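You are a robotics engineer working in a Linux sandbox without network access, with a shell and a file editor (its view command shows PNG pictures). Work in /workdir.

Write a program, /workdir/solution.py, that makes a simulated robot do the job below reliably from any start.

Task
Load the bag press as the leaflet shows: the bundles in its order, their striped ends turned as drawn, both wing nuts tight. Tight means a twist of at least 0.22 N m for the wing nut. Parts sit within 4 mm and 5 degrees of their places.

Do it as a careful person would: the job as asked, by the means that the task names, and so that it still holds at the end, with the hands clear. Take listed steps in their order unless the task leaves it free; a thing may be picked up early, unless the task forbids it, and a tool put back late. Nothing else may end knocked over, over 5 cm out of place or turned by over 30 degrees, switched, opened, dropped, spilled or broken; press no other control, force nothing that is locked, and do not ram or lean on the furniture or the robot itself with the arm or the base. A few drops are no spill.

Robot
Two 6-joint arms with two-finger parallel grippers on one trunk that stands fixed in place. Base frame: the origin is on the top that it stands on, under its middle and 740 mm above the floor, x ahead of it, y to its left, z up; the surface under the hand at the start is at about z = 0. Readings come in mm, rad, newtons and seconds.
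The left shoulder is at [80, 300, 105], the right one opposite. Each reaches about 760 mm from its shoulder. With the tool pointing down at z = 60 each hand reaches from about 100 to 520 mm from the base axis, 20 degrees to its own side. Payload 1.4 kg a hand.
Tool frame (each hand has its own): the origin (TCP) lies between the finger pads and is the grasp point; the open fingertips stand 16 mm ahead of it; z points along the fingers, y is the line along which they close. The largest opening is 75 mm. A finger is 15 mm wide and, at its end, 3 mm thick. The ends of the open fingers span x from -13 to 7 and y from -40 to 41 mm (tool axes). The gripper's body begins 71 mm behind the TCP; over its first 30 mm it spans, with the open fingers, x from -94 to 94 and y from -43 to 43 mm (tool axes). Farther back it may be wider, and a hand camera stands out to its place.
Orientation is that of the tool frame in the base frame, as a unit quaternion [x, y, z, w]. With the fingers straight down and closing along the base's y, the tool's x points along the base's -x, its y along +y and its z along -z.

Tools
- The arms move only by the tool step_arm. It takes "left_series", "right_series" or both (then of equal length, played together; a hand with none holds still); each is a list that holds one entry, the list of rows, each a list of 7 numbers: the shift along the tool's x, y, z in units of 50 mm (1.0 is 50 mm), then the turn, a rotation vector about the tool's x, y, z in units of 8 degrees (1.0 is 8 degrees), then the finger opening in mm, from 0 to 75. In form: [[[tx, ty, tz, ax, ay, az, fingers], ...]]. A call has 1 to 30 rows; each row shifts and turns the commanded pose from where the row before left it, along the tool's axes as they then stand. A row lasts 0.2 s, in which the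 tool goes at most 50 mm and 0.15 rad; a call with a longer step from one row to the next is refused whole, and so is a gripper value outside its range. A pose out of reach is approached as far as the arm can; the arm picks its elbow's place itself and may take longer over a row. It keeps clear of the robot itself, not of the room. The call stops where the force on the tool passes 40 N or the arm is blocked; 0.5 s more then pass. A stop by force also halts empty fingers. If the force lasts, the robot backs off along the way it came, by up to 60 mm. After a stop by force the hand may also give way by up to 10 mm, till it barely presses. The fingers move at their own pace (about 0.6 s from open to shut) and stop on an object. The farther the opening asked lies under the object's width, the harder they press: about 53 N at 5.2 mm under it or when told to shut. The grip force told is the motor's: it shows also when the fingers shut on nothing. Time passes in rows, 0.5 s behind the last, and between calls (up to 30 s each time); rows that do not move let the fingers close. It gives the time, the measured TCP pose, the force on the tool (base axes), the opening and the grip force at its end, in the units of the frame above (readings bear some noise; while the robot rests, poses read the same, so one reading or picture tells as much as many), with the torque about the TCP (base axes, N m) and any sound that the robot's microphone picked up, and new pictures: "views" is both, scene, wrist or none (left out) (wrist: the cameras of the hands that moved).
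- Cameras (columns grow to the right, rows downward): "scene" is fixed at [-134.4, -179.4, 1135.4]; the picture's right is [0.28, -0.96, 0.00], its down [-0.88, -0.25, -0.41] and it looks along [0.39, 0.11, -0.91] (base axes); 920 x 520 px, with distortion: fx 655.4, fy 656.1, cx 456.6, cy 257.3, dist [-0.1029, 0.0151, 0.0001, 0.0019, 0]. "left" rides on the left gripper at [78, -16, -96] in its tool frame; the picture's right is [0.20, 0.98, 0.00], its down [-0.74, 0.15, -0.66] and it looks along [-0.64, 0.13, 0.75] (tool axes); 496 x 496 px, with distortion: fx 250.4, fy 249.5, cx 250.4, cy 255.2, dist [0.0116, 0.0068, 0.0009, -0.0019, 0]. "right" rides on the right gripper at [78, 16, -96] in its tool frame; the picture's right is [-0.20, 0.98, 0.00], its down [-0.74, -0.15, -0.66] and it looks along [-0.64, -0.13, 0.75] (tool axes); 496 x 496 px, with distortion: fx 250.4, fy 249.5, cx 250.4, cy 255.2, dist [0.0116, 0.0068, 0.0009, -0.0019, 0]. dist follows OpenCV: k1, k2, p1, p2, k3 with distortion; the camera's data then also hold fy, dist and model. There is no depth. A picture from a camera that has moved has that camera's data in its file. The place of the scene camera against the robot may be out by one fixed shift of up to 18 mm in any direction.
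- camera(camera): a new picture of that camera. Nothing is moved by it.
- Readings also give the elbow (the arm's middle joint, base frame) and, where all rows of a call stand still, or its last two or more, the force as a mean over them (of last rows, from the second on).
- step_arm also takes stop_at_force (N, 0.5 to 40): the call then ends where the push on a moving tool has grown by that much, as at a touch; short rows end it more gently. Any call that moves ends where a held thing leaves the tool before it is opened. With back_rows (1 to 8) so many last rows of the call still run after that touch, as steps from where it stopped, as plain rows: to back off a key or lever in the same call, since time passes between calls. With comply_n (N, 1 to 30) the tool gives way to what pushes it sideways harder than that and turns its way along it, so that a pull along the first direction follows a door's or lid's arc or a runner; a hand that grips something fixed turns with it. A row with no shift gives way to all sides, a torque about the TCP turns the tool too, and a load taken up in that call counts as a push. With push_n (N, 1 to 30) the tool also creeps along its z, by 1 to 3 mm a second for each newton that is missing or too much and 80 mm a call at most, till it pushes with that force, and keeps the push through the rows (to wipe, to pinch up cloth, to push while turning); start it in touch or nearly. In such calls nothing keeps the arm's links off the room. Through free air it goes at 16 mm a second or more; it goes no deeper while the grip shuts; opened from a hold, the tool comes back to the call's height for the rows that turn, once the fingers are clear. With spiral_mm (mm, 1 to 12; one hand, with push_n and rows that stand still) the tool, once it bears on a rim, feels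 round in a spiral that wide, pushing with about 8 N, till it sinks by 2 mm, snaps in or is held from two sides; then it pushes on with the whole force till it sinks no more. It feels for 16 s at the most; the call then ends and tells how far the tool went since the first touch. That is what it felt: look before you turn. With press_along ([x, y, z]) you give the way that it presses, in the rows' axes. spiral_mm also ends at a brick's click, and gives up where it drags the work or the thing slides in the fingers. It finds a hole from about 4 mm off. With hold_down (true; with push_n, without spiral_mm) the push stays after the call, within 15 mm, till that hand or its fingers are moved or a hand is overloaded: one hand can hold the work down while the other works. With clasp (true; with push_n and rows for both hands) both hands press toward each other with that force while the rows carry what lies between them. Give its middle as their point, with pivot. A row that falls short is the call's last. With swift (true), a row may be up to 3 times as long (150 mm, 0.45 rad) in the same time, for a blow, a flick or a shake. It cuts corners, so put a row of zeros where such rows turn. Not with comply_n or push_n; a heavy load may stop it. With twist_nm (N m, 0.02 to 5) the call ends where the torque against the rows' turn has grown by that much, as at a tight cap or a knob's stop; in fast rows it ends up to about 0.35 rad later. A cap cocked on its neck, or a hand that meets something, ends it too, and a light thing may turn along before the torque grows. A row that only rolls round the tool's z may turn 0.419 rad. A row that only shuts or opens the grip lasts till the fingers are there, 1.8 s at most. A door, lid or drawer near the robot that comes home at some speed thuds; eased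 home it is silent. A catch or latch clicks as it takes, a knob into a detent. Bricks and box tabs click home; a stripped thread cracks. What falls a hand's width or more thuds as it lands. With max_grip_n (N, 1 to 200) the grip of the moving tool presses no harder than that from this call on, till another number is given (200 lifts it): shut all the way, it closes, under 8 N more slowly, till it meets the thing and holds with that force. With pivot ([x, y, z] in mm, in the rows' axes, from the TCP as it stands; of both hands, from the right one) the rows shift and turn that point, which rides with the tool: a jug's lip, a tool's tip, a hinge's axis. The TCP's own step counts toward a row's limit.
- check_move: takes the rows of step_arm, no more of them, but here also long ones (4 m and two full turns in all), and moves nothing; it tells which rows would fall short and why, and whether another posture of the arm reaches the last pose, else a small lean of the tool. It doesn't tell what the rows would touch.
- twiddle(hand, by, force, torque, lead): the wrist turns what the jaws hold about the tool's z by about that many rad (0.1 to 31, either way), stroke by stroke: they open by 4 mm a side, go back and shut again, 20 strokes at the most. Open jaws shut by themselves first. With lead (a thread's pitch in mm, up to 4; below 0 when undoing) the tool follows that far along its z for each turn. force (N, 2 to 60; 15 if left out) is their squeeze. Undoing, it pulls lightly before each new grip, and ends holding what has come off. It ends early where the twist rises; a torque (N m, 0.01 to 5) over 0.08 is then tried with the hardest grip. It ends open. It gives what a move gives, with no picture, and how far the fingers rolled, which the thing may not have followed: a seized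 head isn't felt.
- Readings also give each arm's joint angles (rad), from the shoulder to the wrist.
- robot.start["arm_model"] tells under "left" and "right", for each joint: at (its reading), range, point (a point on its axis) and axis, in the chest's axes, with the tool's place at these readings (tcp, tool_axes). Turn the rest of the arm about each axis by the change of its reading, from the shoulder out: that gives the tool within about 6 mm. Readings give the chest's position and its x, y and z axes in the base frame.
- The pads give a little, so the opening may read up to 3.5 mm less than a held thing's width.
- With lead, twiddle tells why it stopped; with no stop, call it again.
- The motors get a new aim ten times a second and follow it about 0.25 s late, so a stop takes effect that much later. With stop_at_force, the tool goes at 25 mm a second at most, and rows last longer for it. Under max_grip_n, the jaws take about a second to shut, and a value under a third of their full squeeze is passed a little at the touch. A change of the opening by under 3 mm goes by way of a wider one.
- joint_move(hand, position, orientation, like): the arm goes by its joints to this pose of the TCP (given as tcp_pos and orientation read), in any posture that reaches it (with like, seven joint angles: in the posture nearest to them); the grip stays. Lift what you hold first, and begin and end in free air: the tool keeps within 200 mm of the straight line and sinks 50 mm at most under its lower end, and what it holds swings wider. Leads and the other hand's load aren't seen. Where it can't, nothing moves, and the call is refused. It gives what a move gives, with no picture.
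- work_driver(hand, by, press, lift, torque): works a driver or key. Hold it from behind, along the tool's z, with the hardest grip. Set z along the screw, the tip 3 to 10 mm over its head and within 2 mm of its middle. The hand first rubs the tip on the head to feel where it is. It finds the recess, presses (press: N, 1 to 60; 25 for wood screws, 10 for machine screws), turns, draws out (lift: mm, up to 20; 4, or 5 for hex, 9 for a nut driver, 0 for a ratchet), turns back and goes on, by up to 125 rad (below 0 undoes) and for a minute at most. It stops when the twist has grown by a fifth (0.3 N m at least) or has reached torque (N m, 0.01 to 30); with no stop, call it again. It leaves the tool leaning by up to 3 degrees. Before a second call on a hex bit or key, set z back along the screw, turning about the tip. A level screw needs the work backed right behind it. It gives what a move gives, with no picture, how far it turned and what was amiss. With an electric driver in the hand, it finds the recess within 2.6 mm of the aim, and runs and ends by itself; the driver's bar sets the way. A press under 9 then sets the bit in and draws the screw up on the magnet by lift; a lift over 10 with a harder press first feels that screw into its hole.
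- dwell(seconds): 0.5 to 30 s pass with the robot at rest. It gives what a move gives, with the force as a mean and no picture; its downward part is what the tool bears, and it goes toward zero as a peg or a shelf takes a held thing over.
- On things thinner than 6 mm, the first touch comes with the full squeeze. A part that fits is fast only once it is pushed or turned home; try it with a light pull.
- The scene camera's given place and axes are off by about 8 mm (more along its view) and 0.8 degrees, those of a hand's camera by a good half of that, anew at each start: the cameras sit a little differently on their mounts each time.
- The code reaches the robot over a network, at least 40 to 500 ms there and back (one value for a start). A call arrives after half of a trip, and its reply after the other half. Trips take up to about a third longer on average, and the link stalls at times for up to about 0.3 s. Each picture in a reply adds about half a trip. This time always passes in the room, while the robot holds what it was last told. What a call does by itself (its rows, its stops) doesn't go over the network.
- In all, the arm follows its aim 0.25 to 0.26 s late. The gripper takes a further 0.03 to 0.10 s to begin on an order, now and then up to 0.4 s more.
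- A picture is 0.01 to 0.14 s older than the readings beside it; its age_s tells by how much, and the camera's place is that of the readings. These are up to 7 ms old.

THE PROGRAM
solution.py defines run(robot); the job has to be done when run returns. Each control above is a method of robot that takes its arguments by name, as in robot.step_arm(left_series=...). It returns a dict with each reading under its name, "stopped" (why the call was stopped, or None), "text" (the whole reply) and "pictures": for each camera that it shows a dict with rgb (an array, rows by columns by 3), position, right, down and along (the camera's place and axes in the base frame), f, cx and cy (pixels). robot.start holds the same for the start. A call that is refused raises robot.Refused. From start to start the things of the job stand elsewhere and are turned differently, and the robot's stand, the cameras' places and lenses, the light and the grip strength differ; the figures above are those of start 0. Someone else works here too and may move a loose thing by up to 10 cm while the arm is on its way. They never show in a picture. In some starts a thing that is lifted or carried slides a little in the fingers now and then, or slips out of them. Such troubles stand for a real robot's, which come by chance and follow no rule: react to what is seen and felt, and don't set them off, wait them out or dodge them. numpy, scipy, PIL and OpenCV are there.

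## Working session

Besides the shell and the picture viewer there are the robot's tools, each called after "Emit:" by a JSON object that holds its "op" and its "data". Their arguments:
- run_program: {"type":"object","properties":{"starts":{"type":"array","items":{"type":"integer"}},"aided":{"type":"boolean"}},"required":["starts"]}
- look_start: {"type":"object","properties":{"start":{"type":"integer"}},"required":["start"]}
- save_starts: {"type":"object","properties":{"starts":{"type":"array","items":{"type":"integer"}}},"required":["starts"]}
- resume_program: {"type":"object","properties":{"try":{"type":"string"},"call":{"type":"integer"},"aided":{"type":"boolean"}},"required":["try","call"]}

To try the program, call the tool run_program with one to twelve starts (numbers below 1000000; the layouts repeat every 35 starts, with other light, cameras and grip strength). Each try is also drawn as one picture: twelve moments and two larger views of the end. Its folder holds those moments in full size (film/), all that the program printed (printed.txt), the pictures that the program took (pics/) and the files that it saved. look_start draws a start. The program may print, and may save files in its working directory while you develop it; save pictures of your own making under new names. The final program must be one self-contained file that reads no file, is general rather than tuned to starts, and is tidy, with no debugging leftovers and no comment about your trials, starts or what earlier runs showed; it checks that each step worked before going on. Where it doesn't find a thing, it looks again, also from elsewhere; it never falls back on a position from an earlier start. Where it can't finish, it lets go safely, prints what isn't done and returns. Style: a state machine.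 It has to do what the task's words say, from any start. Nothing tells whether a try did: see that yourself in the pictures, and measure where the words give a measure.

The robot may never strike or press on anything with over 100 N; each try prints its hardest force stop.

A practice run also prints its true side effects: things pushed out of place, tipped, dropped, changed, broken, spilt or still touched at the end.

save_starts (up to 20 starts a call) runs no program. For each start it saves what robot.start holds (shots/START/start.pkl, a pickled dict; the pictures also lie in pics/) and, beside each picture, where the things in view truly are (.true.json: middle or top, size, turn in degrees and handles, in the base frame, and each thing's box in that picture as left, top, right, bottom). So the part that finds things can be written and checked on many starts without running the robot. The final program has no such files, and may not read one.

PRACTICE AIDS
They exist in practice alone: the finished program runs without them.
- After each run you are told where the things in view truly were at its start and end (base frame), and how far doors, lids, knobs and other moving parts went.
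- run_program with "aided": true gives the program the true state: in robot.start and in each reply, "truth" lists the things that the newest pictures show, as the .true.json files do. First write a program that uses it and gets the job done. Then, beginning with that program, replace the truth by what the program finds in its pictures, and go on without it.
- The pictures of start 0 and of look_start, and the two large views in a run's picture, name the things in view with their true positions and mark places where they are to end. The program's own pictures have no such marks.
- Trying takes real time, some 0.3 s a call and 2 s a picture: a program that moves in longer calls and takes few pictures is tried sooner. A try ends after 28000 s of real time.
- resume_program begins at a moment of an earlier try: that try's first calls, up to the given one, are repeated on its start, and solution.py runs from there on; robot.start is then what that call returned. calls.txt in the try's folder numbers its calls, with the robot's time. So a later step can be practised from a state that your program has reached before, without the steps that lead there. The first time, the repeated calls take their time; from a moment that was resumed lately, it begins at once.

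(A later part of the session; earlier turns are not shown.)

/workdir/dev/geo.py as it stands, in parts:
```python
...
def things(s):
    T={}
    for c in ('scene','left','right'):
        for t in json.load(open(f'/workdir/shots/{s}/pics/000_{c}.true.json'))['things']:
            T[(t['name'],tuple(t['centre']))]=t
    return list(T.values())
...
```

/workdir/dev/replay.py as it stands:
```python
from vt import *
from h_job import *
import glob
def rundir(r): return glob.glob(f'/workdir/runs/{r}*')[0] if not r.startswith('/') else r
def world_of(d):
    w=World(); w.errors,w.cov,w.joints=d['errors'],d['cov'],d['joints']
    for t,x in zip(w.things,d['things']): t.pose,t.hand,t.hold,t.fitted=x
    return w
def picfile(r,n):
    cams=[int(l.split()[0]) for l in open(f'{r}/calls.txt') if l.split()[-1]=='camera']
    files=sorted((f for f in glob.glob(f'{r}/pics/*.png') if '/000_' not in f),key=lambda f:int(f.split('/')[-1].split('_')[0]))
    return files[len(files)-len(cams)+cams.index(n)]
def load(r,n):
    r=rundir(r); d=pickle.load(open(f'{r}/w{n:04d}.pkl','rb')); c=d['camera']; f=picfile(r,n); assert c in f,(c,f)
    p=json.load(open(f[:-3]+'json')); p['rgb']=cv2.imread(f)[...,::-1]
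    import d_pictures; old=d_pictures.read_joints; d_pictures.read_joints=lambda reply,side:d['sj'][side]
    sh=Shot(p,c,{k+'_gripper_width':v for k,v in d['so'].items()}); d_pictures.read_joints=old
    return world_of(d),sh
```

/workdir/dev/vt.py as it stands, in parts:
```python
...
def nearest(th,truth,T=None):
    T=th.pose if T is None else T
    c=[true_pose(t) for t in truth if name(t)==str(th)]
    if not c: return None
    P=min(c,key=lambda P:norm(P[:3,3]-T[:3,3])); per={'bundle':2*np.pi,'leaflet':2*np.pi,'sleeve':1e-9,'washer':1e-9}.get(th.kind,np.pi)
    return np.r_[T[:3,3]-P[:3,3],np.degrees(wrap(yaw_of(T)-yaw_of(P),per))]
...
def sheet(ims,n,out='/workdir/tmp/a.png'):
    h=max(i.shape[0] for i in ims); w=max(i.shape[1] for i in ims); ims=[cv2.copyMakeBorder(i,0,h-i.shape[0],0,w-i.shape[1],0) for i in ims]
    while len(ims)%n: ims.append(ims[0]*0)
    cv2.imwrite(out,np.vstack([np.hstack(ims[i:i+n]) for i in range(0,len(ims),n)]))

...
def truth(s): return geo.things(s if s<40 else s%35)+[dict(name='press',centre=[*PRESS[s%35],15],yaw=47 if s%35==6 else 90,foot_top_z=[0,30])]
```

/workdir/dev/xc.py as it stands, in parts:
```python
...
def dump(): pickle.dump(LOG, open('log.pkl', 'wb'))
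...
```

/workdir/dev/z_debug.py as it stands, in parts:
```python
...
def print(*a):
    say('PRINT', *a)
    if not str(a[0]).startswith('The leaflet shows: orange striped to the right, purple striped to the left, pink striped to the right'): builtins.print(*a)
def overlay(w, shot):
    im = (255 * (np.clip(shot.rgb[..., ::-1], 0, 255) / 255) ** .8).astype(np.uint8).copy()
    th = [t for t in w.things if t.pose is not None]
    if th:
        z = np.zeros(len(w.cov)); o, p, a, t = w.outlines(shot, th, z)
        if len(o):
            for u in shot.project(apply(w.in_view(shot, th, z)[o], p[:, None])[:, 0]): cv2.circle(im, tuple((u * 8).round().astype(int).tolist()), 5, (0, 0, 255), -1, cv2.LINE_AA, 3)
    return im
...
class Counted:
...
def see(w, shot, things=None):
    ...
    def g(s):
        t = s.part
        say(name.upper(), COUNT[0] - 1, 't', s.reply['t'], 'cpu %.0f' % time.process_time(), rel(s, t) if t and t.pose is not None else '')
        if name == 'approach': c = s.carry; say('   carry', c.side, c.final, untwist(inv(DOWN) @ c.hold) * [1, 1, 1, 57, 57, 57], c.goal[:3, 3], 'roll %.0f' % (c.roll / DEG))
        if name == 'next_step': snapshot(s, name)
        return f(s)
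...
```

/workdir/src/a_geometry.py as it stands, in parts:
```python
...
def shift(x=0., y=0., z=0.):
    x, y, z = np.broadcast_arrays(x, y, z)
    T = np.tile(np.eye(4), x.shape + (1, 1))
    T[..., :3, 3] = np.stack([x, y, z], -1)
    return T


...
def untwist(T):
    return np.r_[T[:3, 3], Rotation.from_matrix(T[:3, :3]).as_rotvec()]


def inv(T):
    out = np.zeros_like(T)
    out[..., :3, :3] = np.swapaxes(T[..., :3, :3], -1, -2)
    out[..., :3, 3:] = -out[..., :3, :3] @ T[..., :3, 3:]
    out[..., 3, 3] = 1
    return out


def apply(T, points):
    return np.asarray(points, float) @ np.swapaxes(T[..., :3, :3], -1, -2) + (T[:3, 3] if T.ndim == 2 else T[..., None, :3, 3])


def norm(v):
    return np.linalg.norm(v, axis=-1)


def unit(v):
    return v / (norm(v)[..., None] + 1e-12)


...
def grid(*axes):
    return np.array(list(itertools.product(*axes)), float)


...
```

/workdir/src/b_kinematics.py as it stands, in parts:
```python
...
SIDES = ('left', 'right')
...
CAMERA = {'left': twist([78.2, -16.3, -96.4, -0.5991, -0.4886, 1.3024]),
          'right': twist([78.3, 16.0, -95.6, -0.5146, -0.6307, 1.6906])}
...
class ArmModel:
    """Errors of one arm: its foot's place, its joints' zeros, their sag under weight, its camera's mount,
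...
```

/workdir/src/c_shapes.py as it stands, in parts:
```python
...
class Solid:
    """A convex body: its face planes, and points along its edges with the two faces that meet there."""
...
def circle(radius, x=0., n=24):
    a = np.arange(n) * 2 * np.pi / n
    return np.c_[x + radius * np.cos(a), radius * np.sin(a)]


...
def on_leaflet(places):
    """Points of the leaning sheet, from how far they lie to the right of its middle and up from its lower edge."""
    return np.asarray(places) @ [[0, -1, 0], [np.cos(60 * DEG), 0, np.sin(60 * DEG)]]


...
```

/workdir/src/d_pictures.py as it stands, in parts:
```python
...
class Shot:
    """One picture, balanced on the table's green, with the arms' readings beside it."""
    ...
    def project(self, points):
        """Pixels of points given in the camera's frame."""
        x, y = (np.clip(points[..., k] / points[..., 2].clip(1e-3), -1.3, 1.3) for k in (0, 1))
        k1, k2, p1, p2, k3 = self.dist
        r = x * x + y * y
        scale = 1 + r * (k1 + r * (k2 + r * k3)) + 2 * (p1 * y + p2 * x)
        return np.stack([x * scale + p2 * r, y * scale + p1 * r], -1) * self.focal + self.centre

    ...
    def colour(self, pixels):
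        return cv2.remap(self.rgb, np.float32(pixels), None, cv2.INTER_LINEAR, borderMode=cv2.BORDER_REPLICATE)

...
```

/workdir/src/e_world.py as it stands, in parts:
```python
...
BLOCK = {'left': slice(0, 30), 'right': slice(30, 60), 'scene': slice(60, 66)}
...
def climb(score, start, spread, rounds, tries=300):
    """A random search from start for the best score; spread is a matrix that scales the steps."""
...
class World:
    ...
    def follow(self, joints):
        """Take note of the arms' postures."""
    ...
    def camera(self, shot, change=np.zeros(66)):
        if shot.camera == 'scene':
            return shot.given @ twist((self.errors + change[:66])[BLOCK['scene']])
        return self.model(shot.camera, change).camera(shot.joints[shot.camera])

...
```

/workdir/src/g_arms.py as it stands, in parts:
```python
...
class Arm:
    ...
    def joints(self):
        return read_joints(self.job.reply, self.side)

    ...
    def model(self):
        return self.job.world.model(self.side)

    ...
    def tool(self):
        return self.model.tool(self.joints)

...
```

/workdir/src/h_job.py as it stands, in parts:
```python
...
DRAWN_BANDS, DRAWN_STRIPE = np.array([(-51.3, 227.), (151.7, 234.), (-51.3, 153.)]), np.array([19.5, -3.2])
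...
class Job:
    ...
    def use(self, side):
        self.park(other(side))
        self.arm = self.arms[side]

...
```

View /workdir/tmp/a.png

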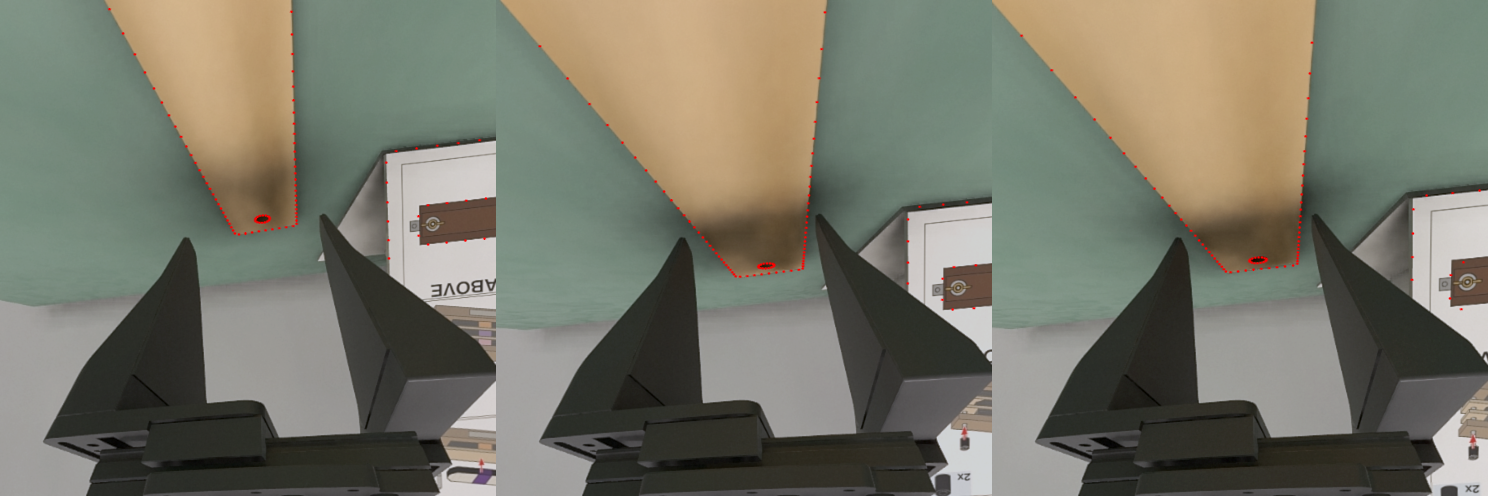

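```bash
cd /workdir/dev; export OMP_NUM_THREADS=1; python - <<'E' 2>&1 | grep -v Warn
from replay import *
import re
r='029_start2'; t=open(rundir(r)+'/out.txt').read()
ns=[int(n) for n in re.findall(r'see (\d+) right',t)]
_,s200=load(r,200); q=s200.joints['right']; prev=None
for n in ns[:22]:
    w,sh=load(r,n); w.errors[54:60]=0; T=w.model('right').tool(q); prev=T if prev is None else prev
    print(n,'q',sh.joints['right'],'T200',T[:3,3],untwist(inv(prev)@T)[3:]*57.3,'mount',w.errors[48:51],np.sqrt(np.diag(w.cov)[48:51]))
E
```

```text
14 q [ 0.43 -0.25  1.56  1.37  0.02  0.72] T200 [ 516.3 -285.4   25.9] [0. 0. 0.] mount [0. 0. 0.] [5. 5. 5.]
16 q [ 0.89 -0.01  1.29  1.39 -0.02 -0.85] T200 [ 510.48 -291.22   21.33] [-1.63  0.92  3.64] mount [ 0.13 -1.06  0.31] [4.53 4.43 4.52]
18 q [-0.05 -0.17  1.47  1.39  0.15  0.85] T200 [ 512.68 -292.61   17.1 ] [-2.23  0.58  3.16] mount [-2.84 -0.39  0.91] [1.41 1.17 4.47]
24 q [0.35 0.59 0.6  1.11 0.29 0.18] T200 [ 510.39 -296.65   24.49] [-2.14 -0.14  3.44] mount [-3.79 -0.81  1.36] [0.82 0.78 4.34]
26 q [0.43 0.07 1.46 0.56 0.39 0.  ] T200 [ 510.95 -290.97   25.52] [-1.86 -0.03  3.46] mount [-3.34 -2.    2.96] [0.76 0.68 4.18]
28 q [0.74 0.26 1.1  1.04 0.89 0.68] T200 [ 516.2  -290.65   32.1 ] [-1.87 -0.04  3.51] mount [-3.12 -2.35 10.59] [0.75 0.67 3.43]
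191 q [ 0.03  0.39  1.62  0.63 -0.01 -0.12] T200 [ 520.36 -286.44   36.54] [-1.72 -0.2   3.32] mount [-2.59 -3.08 14.16] [0.66 0.59 2.89]
194 q [ 0.04  0.43  1.74  0.47 -0.   -0.12] T200 [ 519.69 -286.75   37.69] [-1.95  0.08  3.34] mount [-1.44 -3.08 18.23] [0.6  0.57 2.73]
197 q [ 0.04  0.43  1.56  0.64  0.   -0.12] T200 [ 516.16 -286.96   36.16] [-1.99  0.19  3.33] mount [-1.28 -2.92 16.75] [0.57 0.56 2.59]
200 q [ 0.04  0.48  1.67  0.5   0.   -0.12] T200 [ 515.94 -287.32   37.21] [-2.02  0.23  3.32] mount [-1.14 -3.02 18.23] [0.57 0.56 2.51]
214 q [ 0.04  0.41  1.61  0.62  0.   -0.11] T200 [ 516.01 -287.32   37.27] [-2.03  0.24  3.32] mount [-1.11 -3.01 18.38] [0.55 0.56 2.43]
217 q [ 0.04  0.47  1.69  0.49  0.01 -0.12] T200 [ 514.19 -287.56   36.63] [-2.06  0.27  3.3 ] mount [-0.85 -3.06 17.74] [0.55 0.55 2.35]
231 q [ 0.04  0.42  1.59  0.64  0.   -0.11] T200 [ 514.3  -287.54   36.51] [-2.06  0.26  3.3 ] mount [-0.81 -3.07 17.61] [0.54 0.55 2.3 ]
234 q [ 0.04  0.48  1.67  0.49 -0.   -0.11] T200 [ 513.34 -287.59   36.09] [-2.06  0.28  3.29] mount [-0.75 -3.05 17.16] [0.53 0.55 2.25]
248 q [ 0.04  0.43  1.59  0.63  0.   -0.12] T200 [ 513.25 -287.59   36.12] [-2.06  0.29  3.28] mount [-0.77 -3.04 17.19] [0.53 0.54 2.21]
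251 q [ 0.04  0.48  1.67  0.5   0.   -0.12] T200 [ 512.62 -287.63   35.9 ] [-2.07  0.31  3.28] mount [-0.71 -3.03 17.03] [0.52 0.54 2.18]
264 q [ 0.04  0.42  1.59  0.64  0.   -0.11] T200 [ 512.62 -287.63   35.89] [-2.07  0.31  3.28] mount [-0.71 -3.03 17.01] [0.52 0.54 2.15]
267 q [ 0.04  0.47  1.68  0.49  0.   -0.12] T200 [ 512.22 -287.65   35.73] [-2.07  0.32  3.27] mount [-0.66 -3.03 16.88] [0.52 0.54 2.13]
281 q [ 0.04  0.43  1.57  0.65 -0.   -0.11] T200 [ 512.11 -287.67   35.81] [-2.07  0.32  3.27] mount [-0.68 -3.03 16.97] [0.52 0.54 2.11]
284 q [ 0.04  0.48  1.67  0.5   0.   -0.11] T200 [ 511.94 -287.71   35.73] [-2.07  0.32  3.26] mount [-0.66 -3.04 16.83] [0.51 0.54 2.1 ]
298 q [ 0.04  0.43  1.57  0.65 -0.01 -0.11] T200 [ 511.93 -287.71   35.74] [-2.06  0.32  3.26] mount [-0.66 -3.04 16.85] [0.51 0.54 2.08]
301 q [ 0.04  0.48  1.67  0.5  -0.01 -0.11] T200 [ 511.72 -287.74   35.68] [-2.06  0.33  3.25] mount [-0.64 -3.06 16.79] [0.51 0.54 2.07]
```

```bash
cd /workdir/dev; export OMP_NUM_THREADS=1; cat > t_fing.py <<'E'
from replay import *
def start_shot(s,side):
    r=pickle.load(open(f'/workdir/shots/{s}/start.pkl','rb')); return Shot(r['pictures'][side],side,r)
def model(p):
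    xt,xb,yt,zt,xf,yf,xr,yi=p
    c=[(xt,yi,zt),(xb,yi,zt),(xt,yt,zt),(xb,yt,zt),(xf,yi,-42),(xr,yi,-42),(xf,yf,-42),(xr,14,-42)]
    return [(sg,Solid(np.array(c)*[1,sg,1],2.)) for sg in (1,-1)]
def outline(sh,fing,zmin=-20):
    P,A=[],[]
    for sg,so in fing:
        T=shift(y=sg*sh.opening[sh.camera]/2); p,a=so.outline(apply(inv(T),CAMERA[sh.camera][:3,3])); k=p[:,2]>zmin
        P.append(apply(T,p[k])); A.append(a[k])
    return np.vstack(P),np.vstack(A)
def locate(sh,fing):
    P,A=outline(sh,fing); C=CAMERA[sh.camera]
    N=unit(sh.project(apply(inv(C),P+.01*A))-sh.project(apply(inv(C),P)))[:,::-1]*[-1,1]
    def score(d):
        px=sh.project(apply(inv(shift(*d.T)@C),P))
        l=lambda k: np.log(sh.colour(px+k*N).sum(-1)+10)
        return sum((l(k)-l(-k)).clip(-.7,.7).mean(1) for k in (1,3))
    d=climb(score,np.zeros(3),5*np.eye(3),9,600); return d,score(d[None])[0],P,N
P0=np.array([7,-6,3.5,16,7,22,-95,0.])
if __name__=='__main__':
    fing=model(P0); ims=[]
    for s,side in ((0,'left'),(2,'right'),(5,'left')):
        sh=start_shot(s,side); d,sc,P,N=locate(sh,fing); print(d,sc)
        im=cv2.resize((255*(sh.rgb[...,::-1].clip(0,255)/255)**.6).astype(np.uint8),None,fx=5,fy=5,interpolation=cv2.INTER_CUBIC)
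        px=sh.project(apply(inv(shift(*d)@CAMERA[side]),P))
        for u in px: cv2.circle(im,tuple((((u+.5)*5-.5)*8).round().astype(int).tolist()),8,(0,0,255),-1,cv2.LINE_AA,3)
        ims.append(im[5*200:5*290,5*120:5*390])
    sheet(ims,1)
E
python t_fing.py
```

```text
[ 1.32 -0.62  6.31] 0.509109
[-1.73 -2.17 16.3 ] 0.5775787
[ 9.58 10.01 -5.25] 0.40184706
```

View /workdir/tmp/a.png

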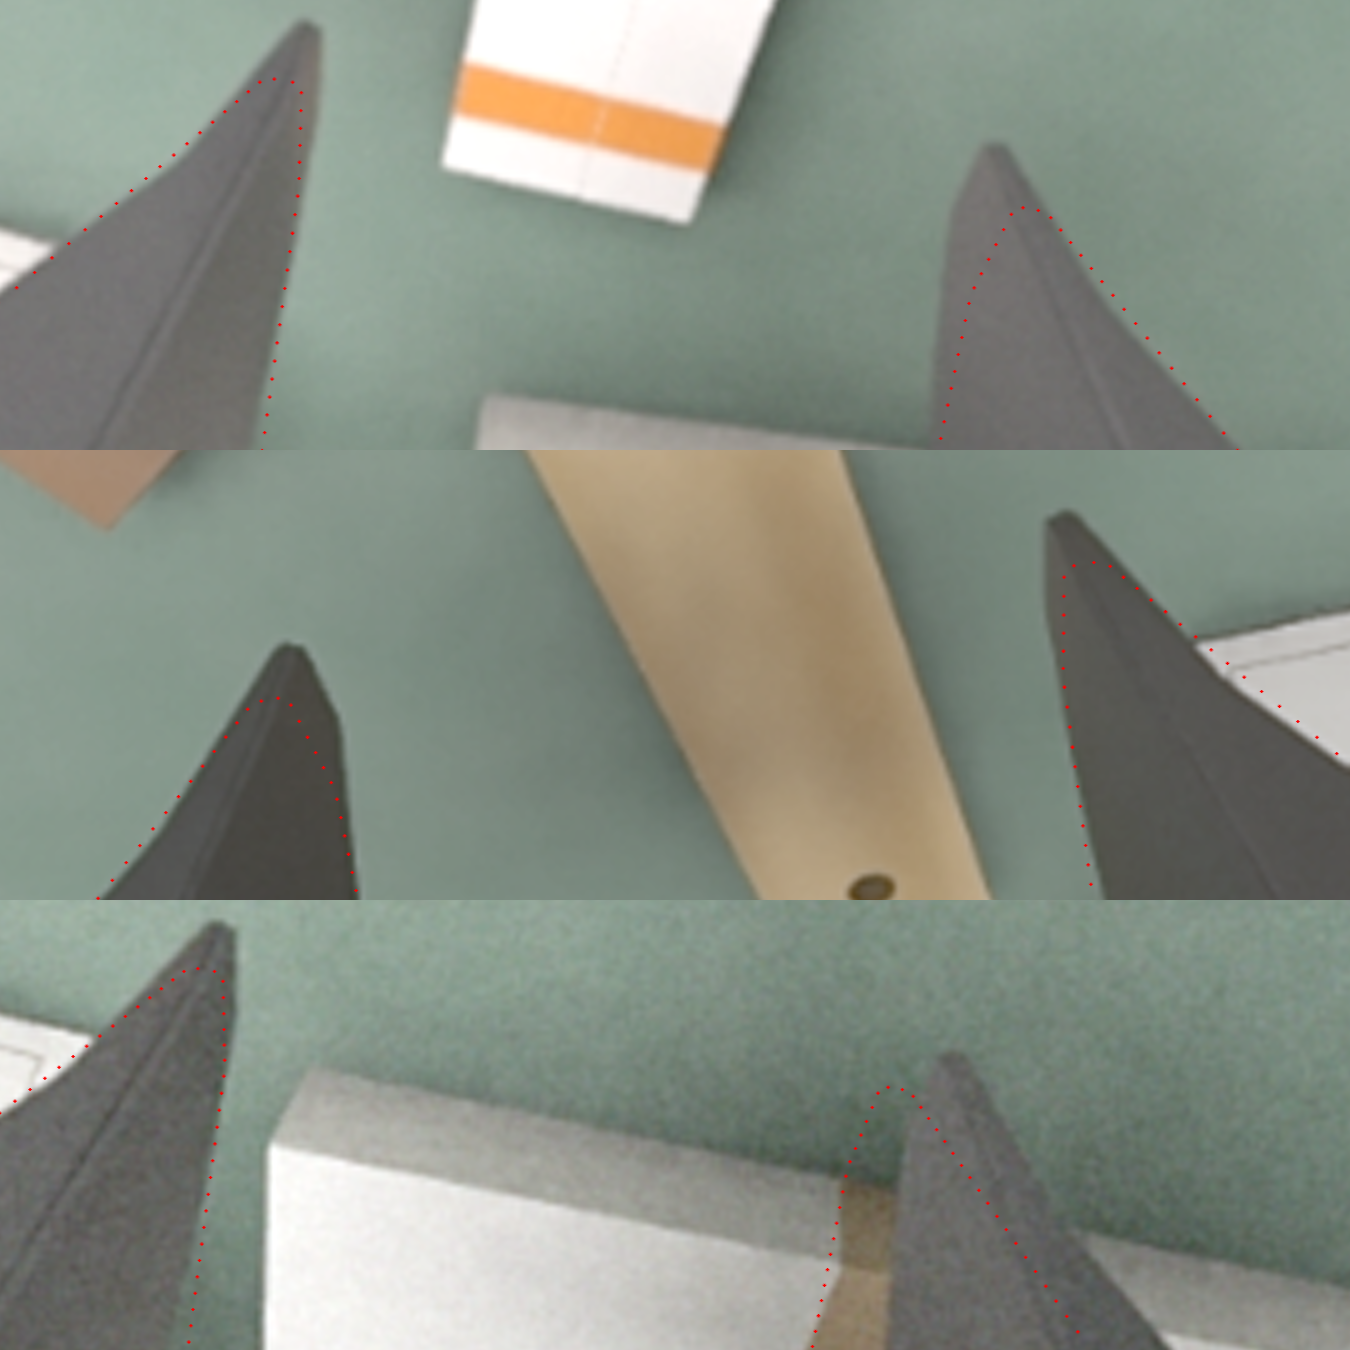

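```bash
cd /workdir/dev; export OMP_NUM_THREADS=1; cat > t_fing.py <<'E'
from replay import *
from scipy.optimize import least_squares
def start_shot(s,side):
    r=pickle.load(open(f'/workdir/shots/{s}/start.pkl','rb')); return Shot(r['pictures'][side],side,r)
def outline(p,opening):
    y1,y2,z2,y3,xb,x4,xt=p
    c=np.array([(7,y3,-25),(7,y2,z2),(xt,y1,16),(xt,0,16),(xb,0,16),(x4,0,-15)])
    P=np.vstack([np.linspace(a,b,2*n+1)[1::2] for a,b,n in zip(c,c[1:],(6,8,3,6,8))]); A=np.repeat(np.diff(c,axis=0),(6,8,3,6,8),0)
    return np.vstack([(P+[0,opening/2,0])*[1,s,1] for s in (1,-1)]),np.vstack([A*[1,s,1] for s in (1,-1)])
def pix(sh,P,d): return sh.project(apply(inv(shift(*d.T)@CAMERA[sh.camera]),P))
def normals(sh,P,A): z=np.zeros(3); return unit(pix(sh,P+.01*A,z)-pix(sh,P,z))[:,::-1]*[-1,1]
def locate(shots,p):
    sh=shots[0]; P,A=outline(p,sh.opening[sh.camera]); N=normals(sh,P,A)
    def score(d):
        px=pix(sh,P,d)
        return sum(np.sqrt(norm(s.colour(px+k*N)-s.colour(px-k*N))).clip(max=7).mean(1) for s in shots for k in (1,3))/len(shots)
    d=climb(score,np.zeros(3),5*np.eye(3),9,800); return d,score(d[None])[0]
def offsets(sh,p,d):
    P,A=outline(p,sh.opening[sh.camera]); N=normals(sh,P,A); px=pix(sh,P,d); o=np.arange(-4,4.01,.1)
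    L=px[:,None]+o[:,None]*N[:,None]; g=norm(sh.colour(L+N[:,None])-sh.colour(L-N[:,None])); g=cv2.GaussianBlur(g,(9,1),2)
    return px+o[g.argmax(1)][:,None]*N,N
if __name__=='__main__':
    shots=[start_shot(s,side) for s in range(40) for side in SIDES]; p=np.array([2.5,6,-3,14,-6,-30,7.])
    for it in range(4):
        R=[locate([sh],p) for sh in shots]; D=np.array([r[0] for r in R]); sc=np.array([r[1] for r in R])
        E=[offsets(sh,p,d) for sh,d in zip(shots,D)]
        def res(x):
            out=[]
            for sh,d,(e,N) in zip(shots,D,E):
                P,_=outline(np.r_[x,7],75.); f=lambda dd:((pix(sh,P,dd)-e)*N).sum(1); r=f(d); J=np.array([f(d+.1*u)-r for u in np.eye(3)]).T/.1
                wt=1/(1+(f0[id(sh)]/1.5)**2); out.append(wt*(r-J@np.linalg.lstsq(J*wt[:,None],r*wt,rcond=None)[0]))
            return np.concatenate(out)
        f0={id(sh):((pix(sh,outline(p,75.)[0],d)-e)*N).sum(1) for sh,d,(e,N) in zip(shots,D,E)}
        r=least_squares(res,p[:6],loss='soft_l1',f_scale=.5,max_nfev=8); p[:6]=r.x
        print(p,'res',np.median(abs(r.fun)),'score',np.percentile(sc,[0,10,50]),'\n  mean',D[::2].mean(0),D[1::2].mean(0),'sd',D.std(0),'max',abs(D).max(0))
    for s in (0,1,2,3,12): print(s,D[2*s],D[2*s+1])
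    ims=[]
    for k in np.argsort(sc)[[0,1,40]]:
        sh=shots[k]; im=cv2.resize((255*(sh.rgb[...,::-1].clip(0,255)/255)**.6).astype(np.uint8),None,fx=4,fy=4,interpolation=cv2.INTER_CUBIC)
        for u in pix(sh,outline(p,75.)[0],D[k]): cv2.circle(im,tuple((((u+.5)*4-.5)*8).round().astype(int).tolist()),8,(0,0,255),-1,cv2.LINE_AA,3)
        ims.append(im[4*200:4*280,4*130:4*380])
    sheet(ims,1)
E
python t_fing.py; python - <<'E'
from replay import *
for s,n in ((0,None),(1,None),(3,None)):
    f=sorted(glob.glob(rundir(f'029_start{s}')+'/w*.pkl'))[-1]; d=pickle.load(open(f,'rb')); print(s,d['errors'][18:21],d['errors'][48:51],np.sqrt(np.diag(d['cov'])[[18,19,20,48,49,50]]))
E
```

```text
[  2.73   6.71  -6.36  13.24  -5.4  -29.09   7.  ] res 0.21518931764789512 score [10.59 12.03 13.24] 
  mean [1.73 0.6  1.21] [ 0.63  0.05 -0.26] sd [4.02 2.83 3.99] max [13.07  8.64 11.46]
[  2.71   7.15  -9.06  13.2   -5.22 -29.     7.  ] res 0.2186904730837272 score [10.63 12.21 13.41] 
  mean [1.65 0.66 0.92] [ 0.53  0.07 -0.53] sd [3.99 2.81 3.95] max [12.83  8.58 11.43]
[  2.68   7.33 -10.2   13.29  -5.22 -28.99   7.  ] res 0.21085637921670175 score [10.69 12.27 13.46] 
  mean [1.48 0.7  1.  ] [ 0.3   0.04 -0.42] sd [3.95 2.8  3.94] max [12.58  8.58 11.57]
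[  2.68   7.38 -10.51  13.32  -5.22 -29.01   7.  ] res 0.2101109141963629 score [10.68 12.27 13.46] 
  mean [1.41 0.73 1.04] [ 0.29  0.05 -0.45] sd [3.97 2.8  3.96] max [13.08  8.7  11.55]
0 [ 2.04 -0.18 -6.9 ] [-1.46 -4.78 -5.05]
1 [ 0.25  1.19 -0.71] [ 6.25  3.61 -4.96]
2 [-2.37  3.51  0.71] [-2.23 -2.38  7.72]
3 [-1.5  -1.21  5.58] [ 8.22  1.3  -2.32]
12 [-1.01  2.66  2.67] [ 3.1  -0.84 -6.06]
0 [ 2.03 -0.42 -7.49] [-2.12 -4.49 -4.2 ] [0.13 0.2  0.17 0.12 0.2  0.2 ]
1 [-0.8   1.62 -3.34] [ 8.35  1.9  -5.16] [0.15 0.21 0.2  0.23 0.31 0.25]
3 [-2.42 -1.74  3.  ] [ 8.65  1.33 -3.82] [0.16 0.21 0.2  0.27 0.37 0.3 ]
```

View /workdir/tmp/a.png

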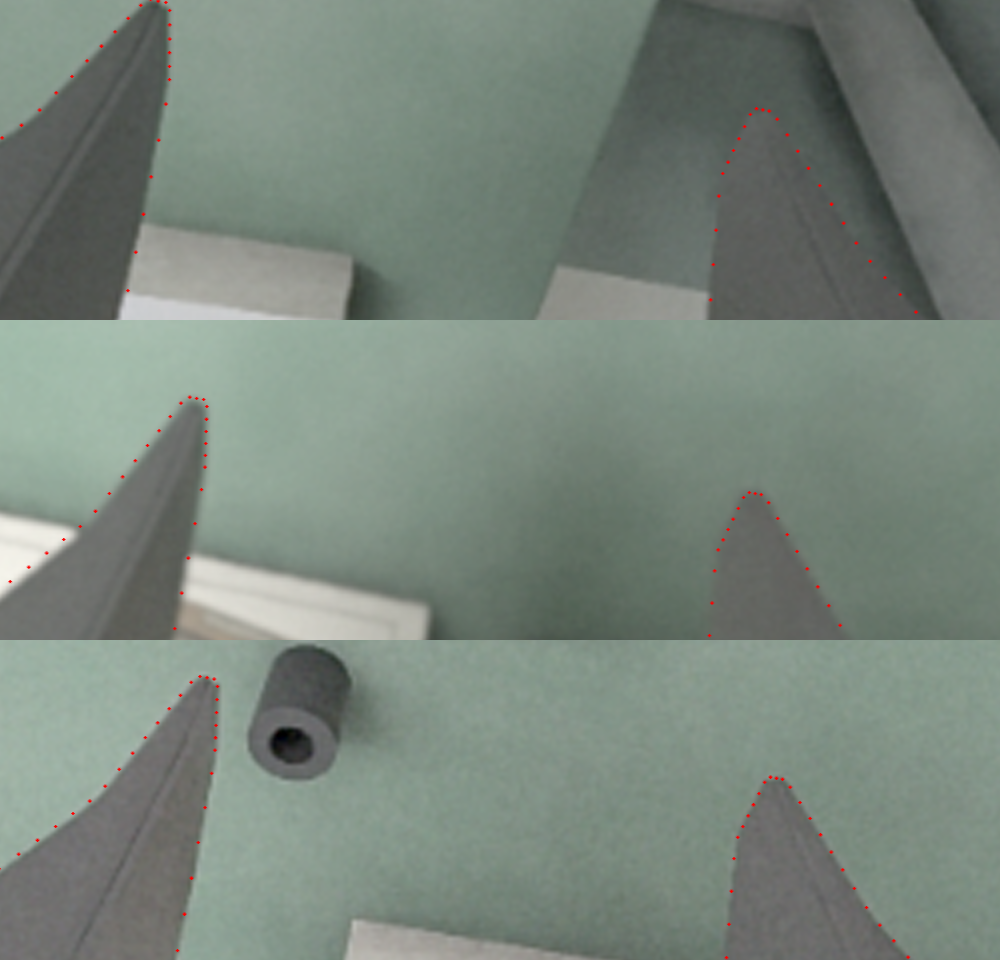

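```bash
cd /workdir/dev; export OMP_NUM_THREADS=1; cat > t_res.py <<'E'
from replay import *
import re,sys
out=[]
for r in sys.argv[1:]:
    t=open(rundir(r)+'/out.txt').read(); last=pickle.load(open(sorted(glob.glob(rundir(r)+'/w*.pkl'))[-1],'rb'))
    ns=[(int(n),c) for n,c in re.findall(r'see (\d+) (left|right)',t)]
    if len(ns)>110: ns=ns[:90]+ns[90::4]
    for n,c in ns:
        try: w,sh=load(r,n)
        except Exception as e: continue
        th=[x for x in w.things if x.pose is not None and not x.hand and x.kind not in('leaflet','ream')]
        if not th: continue
        held=any(x.hand for x in w.things)
        w.follow(sh.joints); b=BLOCK[c]; w.cov[:66]=0; w.cov[:,:66]=0; rest=slice(b.stop-6,b.stop); w.cov[rest,rest]=np.diag([3,3,3,.02,.02,.02])**2
        g=w.see(sh,th); sd=np.sqrt(np.diag(w.cov)[rest]); q=sh.joints[c]
        if sum(x.confirmed for x in g.values())<3: continue
        e=last['errors'][b].copy(); e[24:]=0; M=ArmModel(c,e); Tf=w.camera(sh)@inv(M.mount)
        out.append(dict(r=r,n=n,side=c,q=q,dq=M.joints(Tf)-q,d=untwist(inv(M.tool(q))@Tf),sd=sd,held=held))
pickle.dump(out,open('/workdir/tmp/res.pkl','wb'))
E
time python t_res.py 029_start0 029_start3 2>&1 | tail -3; python - <<'E'
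import pickle,numpy as np,matplotlib; matplotlib.use('Agg'); import matplotlib.pyplot as P
o=pickle.load(open('/workdir/tmp/res.pkl','rb')); f,A=P.subplots(6,4,figsize=(15,10))
for j,(r,s) in enumerate([(r,s) for r in ('029_start0','029_start3') for s in ('left','right')]):
    x=[a for a in o if a['r']==r and a['side']==s]
    for k in range(6):
        sc=1 if k<3 else 57.3
        A[k,j].errorbar(range(len(x)),[a['d'][k]*sc for a in x],[a['sd'][k]*sc for a in x],fmt='.'); A[k,j].plot([i for i,a in enumerate(x) if a['held']],[a['d'][k]*sc for a in x if a['held']],'r.',zorder=5); A[k,j].grid(); A[k,j].set_ylim(*((-5,5) if k<3 else (-3,3)))
    A[0,j].set_title(r+s)
P.tight_layout(); P.savefig('/workdir/tmp/a.png',dpi=80)
E
```

```text
real	0m40.830s
user	0m38.974s
sys	0m1.278s
Traceback (most recent call last):
  File "<stdin>", line 1, in <module>
ModuleNotFoundError: No module named 'matplotlib'
```

View /workdir/tmp/a.png

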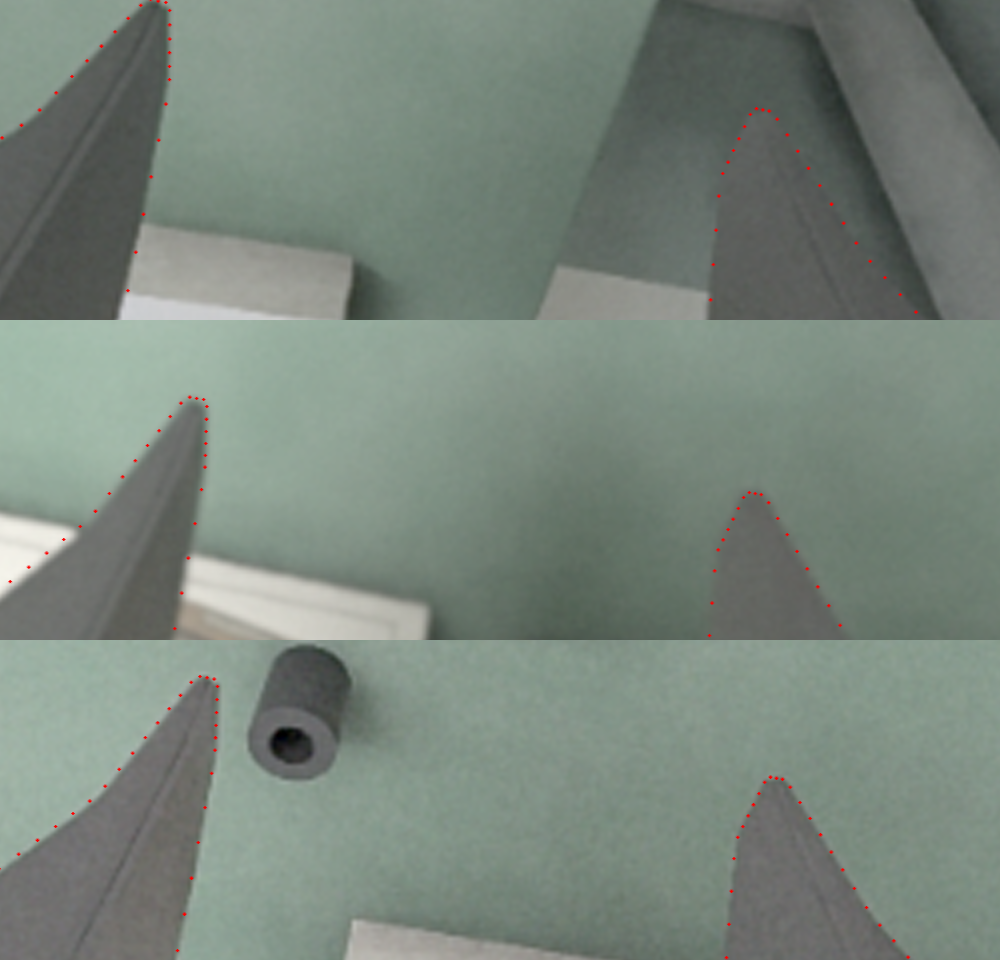

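```bash
cd /workdir/dev; python - <<'E'
import pickle,numpy as np
np.set_printoptions(precision=2,suppress=True,linewidth=200)
o=pickle.load(open('/workdir/tmp/res.pkl','rb')); S=np.array([1,1,1,57.3,57.3,57.3])
for r in ('029_start0','029_start3'):
  for s in ('left','right'):
    for held in (False,True):
        x=[a for a in o if a['r']==r and a['side']==s and a['held']==held and a['sd'][3:].max()<.008]
        if x: D=np.array([a['d'] for a in x])*S; print(r,s,held,len(x),'mean',D.mean(0),'sd',D.std(0),'max',abs(D).max(0),'fit sd',np.median([a['sd'] for a in x],0)*S)
E
```

```text
029_start0 left False 23 mean [-0.31  1.04 -0.17 -0.01 -0.13  0.06] sd [0.89 2.79 1.   0.22 0.24 0.31] max [ 2.46 13.69  3.09  0.48  0.75  1.22] fit sd [0.49 0.58 0.5  0.16 0.12 0.13]
029_start0 left True 12 mean [-0.15  0.56 -0.51 -0.07 -0.07  0.07] sd [1.03 0.9  1.15 0.24 0.3  0.18] max [1.92 2.34 2.61 0.65 0.8  0.44] fit sd [0.48 0.4  0.54 0.13 0.11 0.11]
029_start0 right False 18 mean [-0.63  0.23  0.66 -0.06 -0.14 -0.17] sd [3.75 3.51 2.01 0.3  0.41 0.53] max [11.78 13.07  6.24  0.84  1.66  2.07] fit sd [0.55 0.83 0.47 0.12 0.13 0.1 ]
029_start0 right True 5 mean [-0.17  0.04 -0.07  0.07 -0.09 -0.01] sd [0.73 0.65 1.13 0.13 0.14 0.18] max [0.9  0.98 1.36 0.23 0.29 0.27] fit sd [0.59 0.85 0.54 0.17 0.24 0.15]
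029_start3 left False 28 mean [ 0.17 -0.   -0.26  0.08 -0.24  0.04] sd [0.36 0.56 0.41 0.18 0.18 0.13] max [0.98 1.4  1.06 0.44 0.58 0.39] fit sd [0.21 0.44 0.31 0.09 0.15 0.07]
029_start3 left True 4 mean [-0.18  0.12 -0.14 -0.03  0.07  0.04] sd [0.38 0.15 0.41 0.11 0.1  0.13] max [0.8  0.38 0.51 0.2  0.17 0.21] fit sd [0.5  0.32 0.49 0.08 0.07 0.1 ]
029_start3 right False 9 mean [-2.81  0.23  1.16 -0.12 -0.02 -0.26] sd [3.36 2.65 0.68 0.17 0.08 0.33] max [10.7   6.36  2.84  0.44  0.15  1.13] fit sd [0.85 0.89 0.73 0.14 0.11 0.15]
```

```bash
cd /workdir/dev; export OMP_NUM_THREADS=1; python - <<'E' 2>&1 | grep -v Warn
from replay import *
import re
ims=[]
for r in ('029_start0','029_start3'):
    t=open(rundir(r)+'/out.txt').read()
    c=[(int(a),int(L),f) for a,L,f in re.findall(r'see (\d+) (?:left|right) \d+ .*?lea\?\((\d+),([\d.]+)',t) if int(a)>60 and int(L)>200]
    for n,L,f in c[::max(1,len(c)//3)][:3]:
        w,sh=load(r,n); print(r,n,L,f,nearest(w.leaflet,truth(int(r[-1])))-nearest(w.press,truth(int(r[-1])))); ims.append(overlay(w,sh,1,[w.leaflet,w.things[8]]))
sheet(ims,3)
E
```

```text
029_start0 66 517 0.29 [ 1.76 -1.5   0.01  0.24]
029_start0 215 421 0.49 [ 1.49 -1.67  0.05  0.33]
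029_start0 373 380 0.31 [ 1.43 -1.55  0.07  0.33]
029_start3 62 412 0.45 [ 1.47 -3.68  0.02  0.36]
029_start3 126 388 0.32 [ 1.04 -3.68  0.03  0.47]
029_start3 291 319 0.33 [ 0.82 -3.39  0.06  0.51]
```

View /workdir/tmp/a.png

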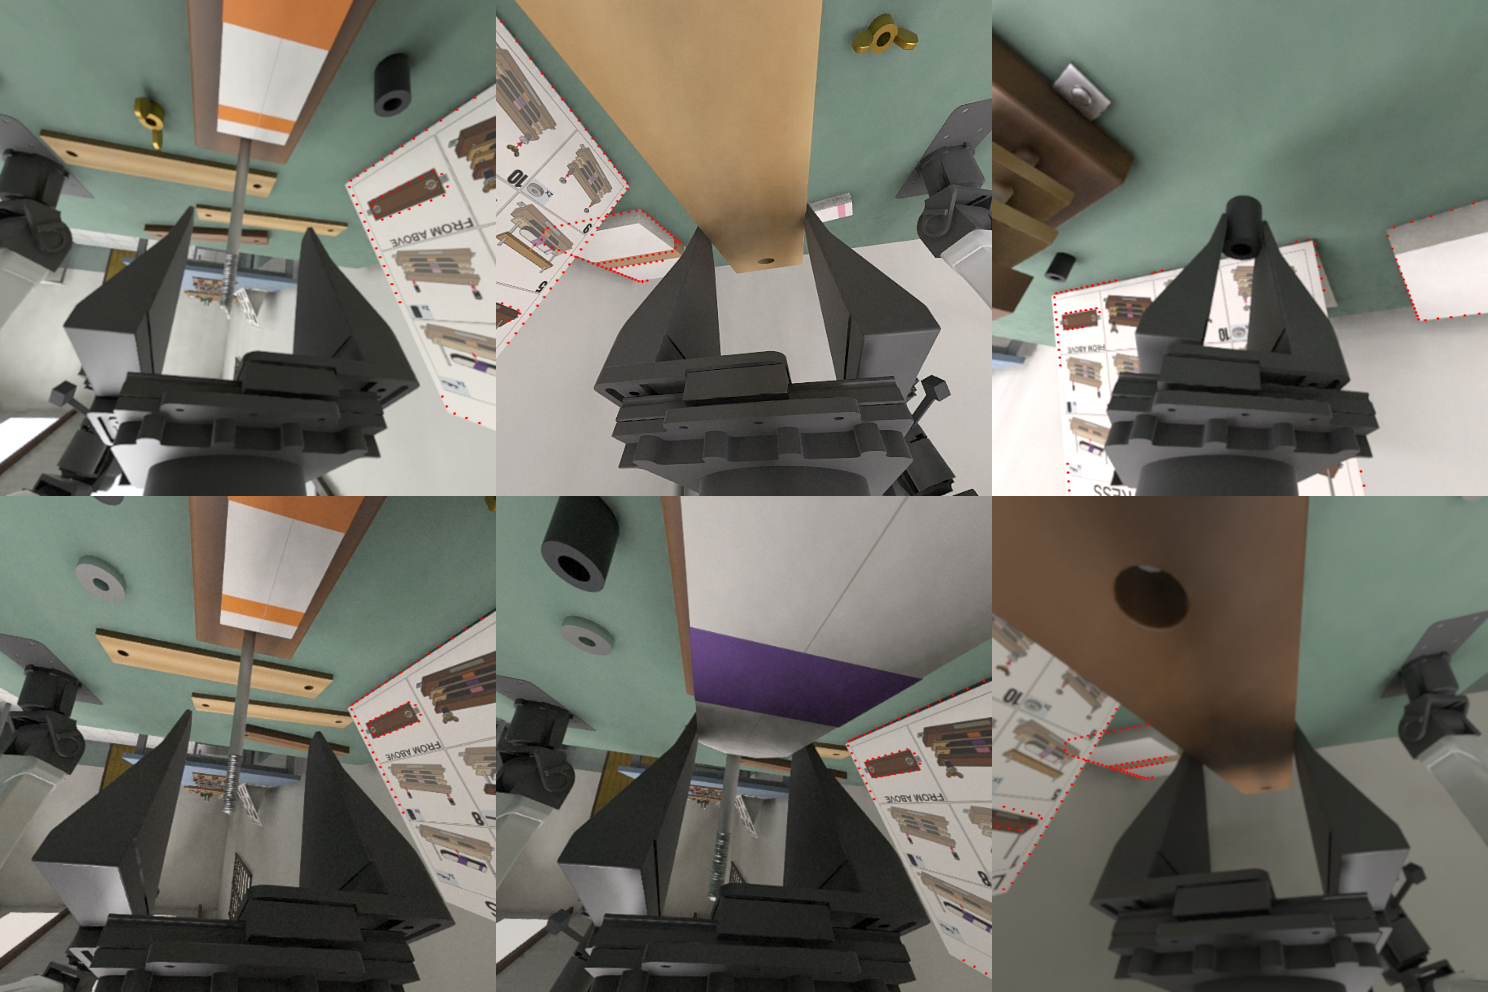

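```bash
cd /workdir/dev; export OMP_NUM_THREADS=1; python - <<'E' 2>&1 | grep -v Warn
from replay import *
ims=[]
for r,n,k in (('029_start2',21,0),('029_start2',26,1),('029_start2',31,2)):
    w,sh=load(r,n); w.see(sh); b=DRAWN_BANDS[k]
    u,v=np.meshgrid(np.arange(-45,45,.2),np.arange(45,-45,-.2))
    P=apply(inv(w.camera(sh))@w.leaflet.pose,on_leaflet(b+np.stack([u,v],-1)))
    c=sh.colour(sh.project(P)); im=(c*230/np.percentile(c,80,(0,1))).clip(0,255).astype(np.uint8)[...,::-1].copy()
    for x in range(-40,41,10):
        for y in range(-40,41,10): cv2.circle(im,(225+5*x,225-5*y),1+(x==y==0)*2,(0,200,0),-1)
    ims.append(im)
sheet(ims,3)
E
```

```text
(no output)
```

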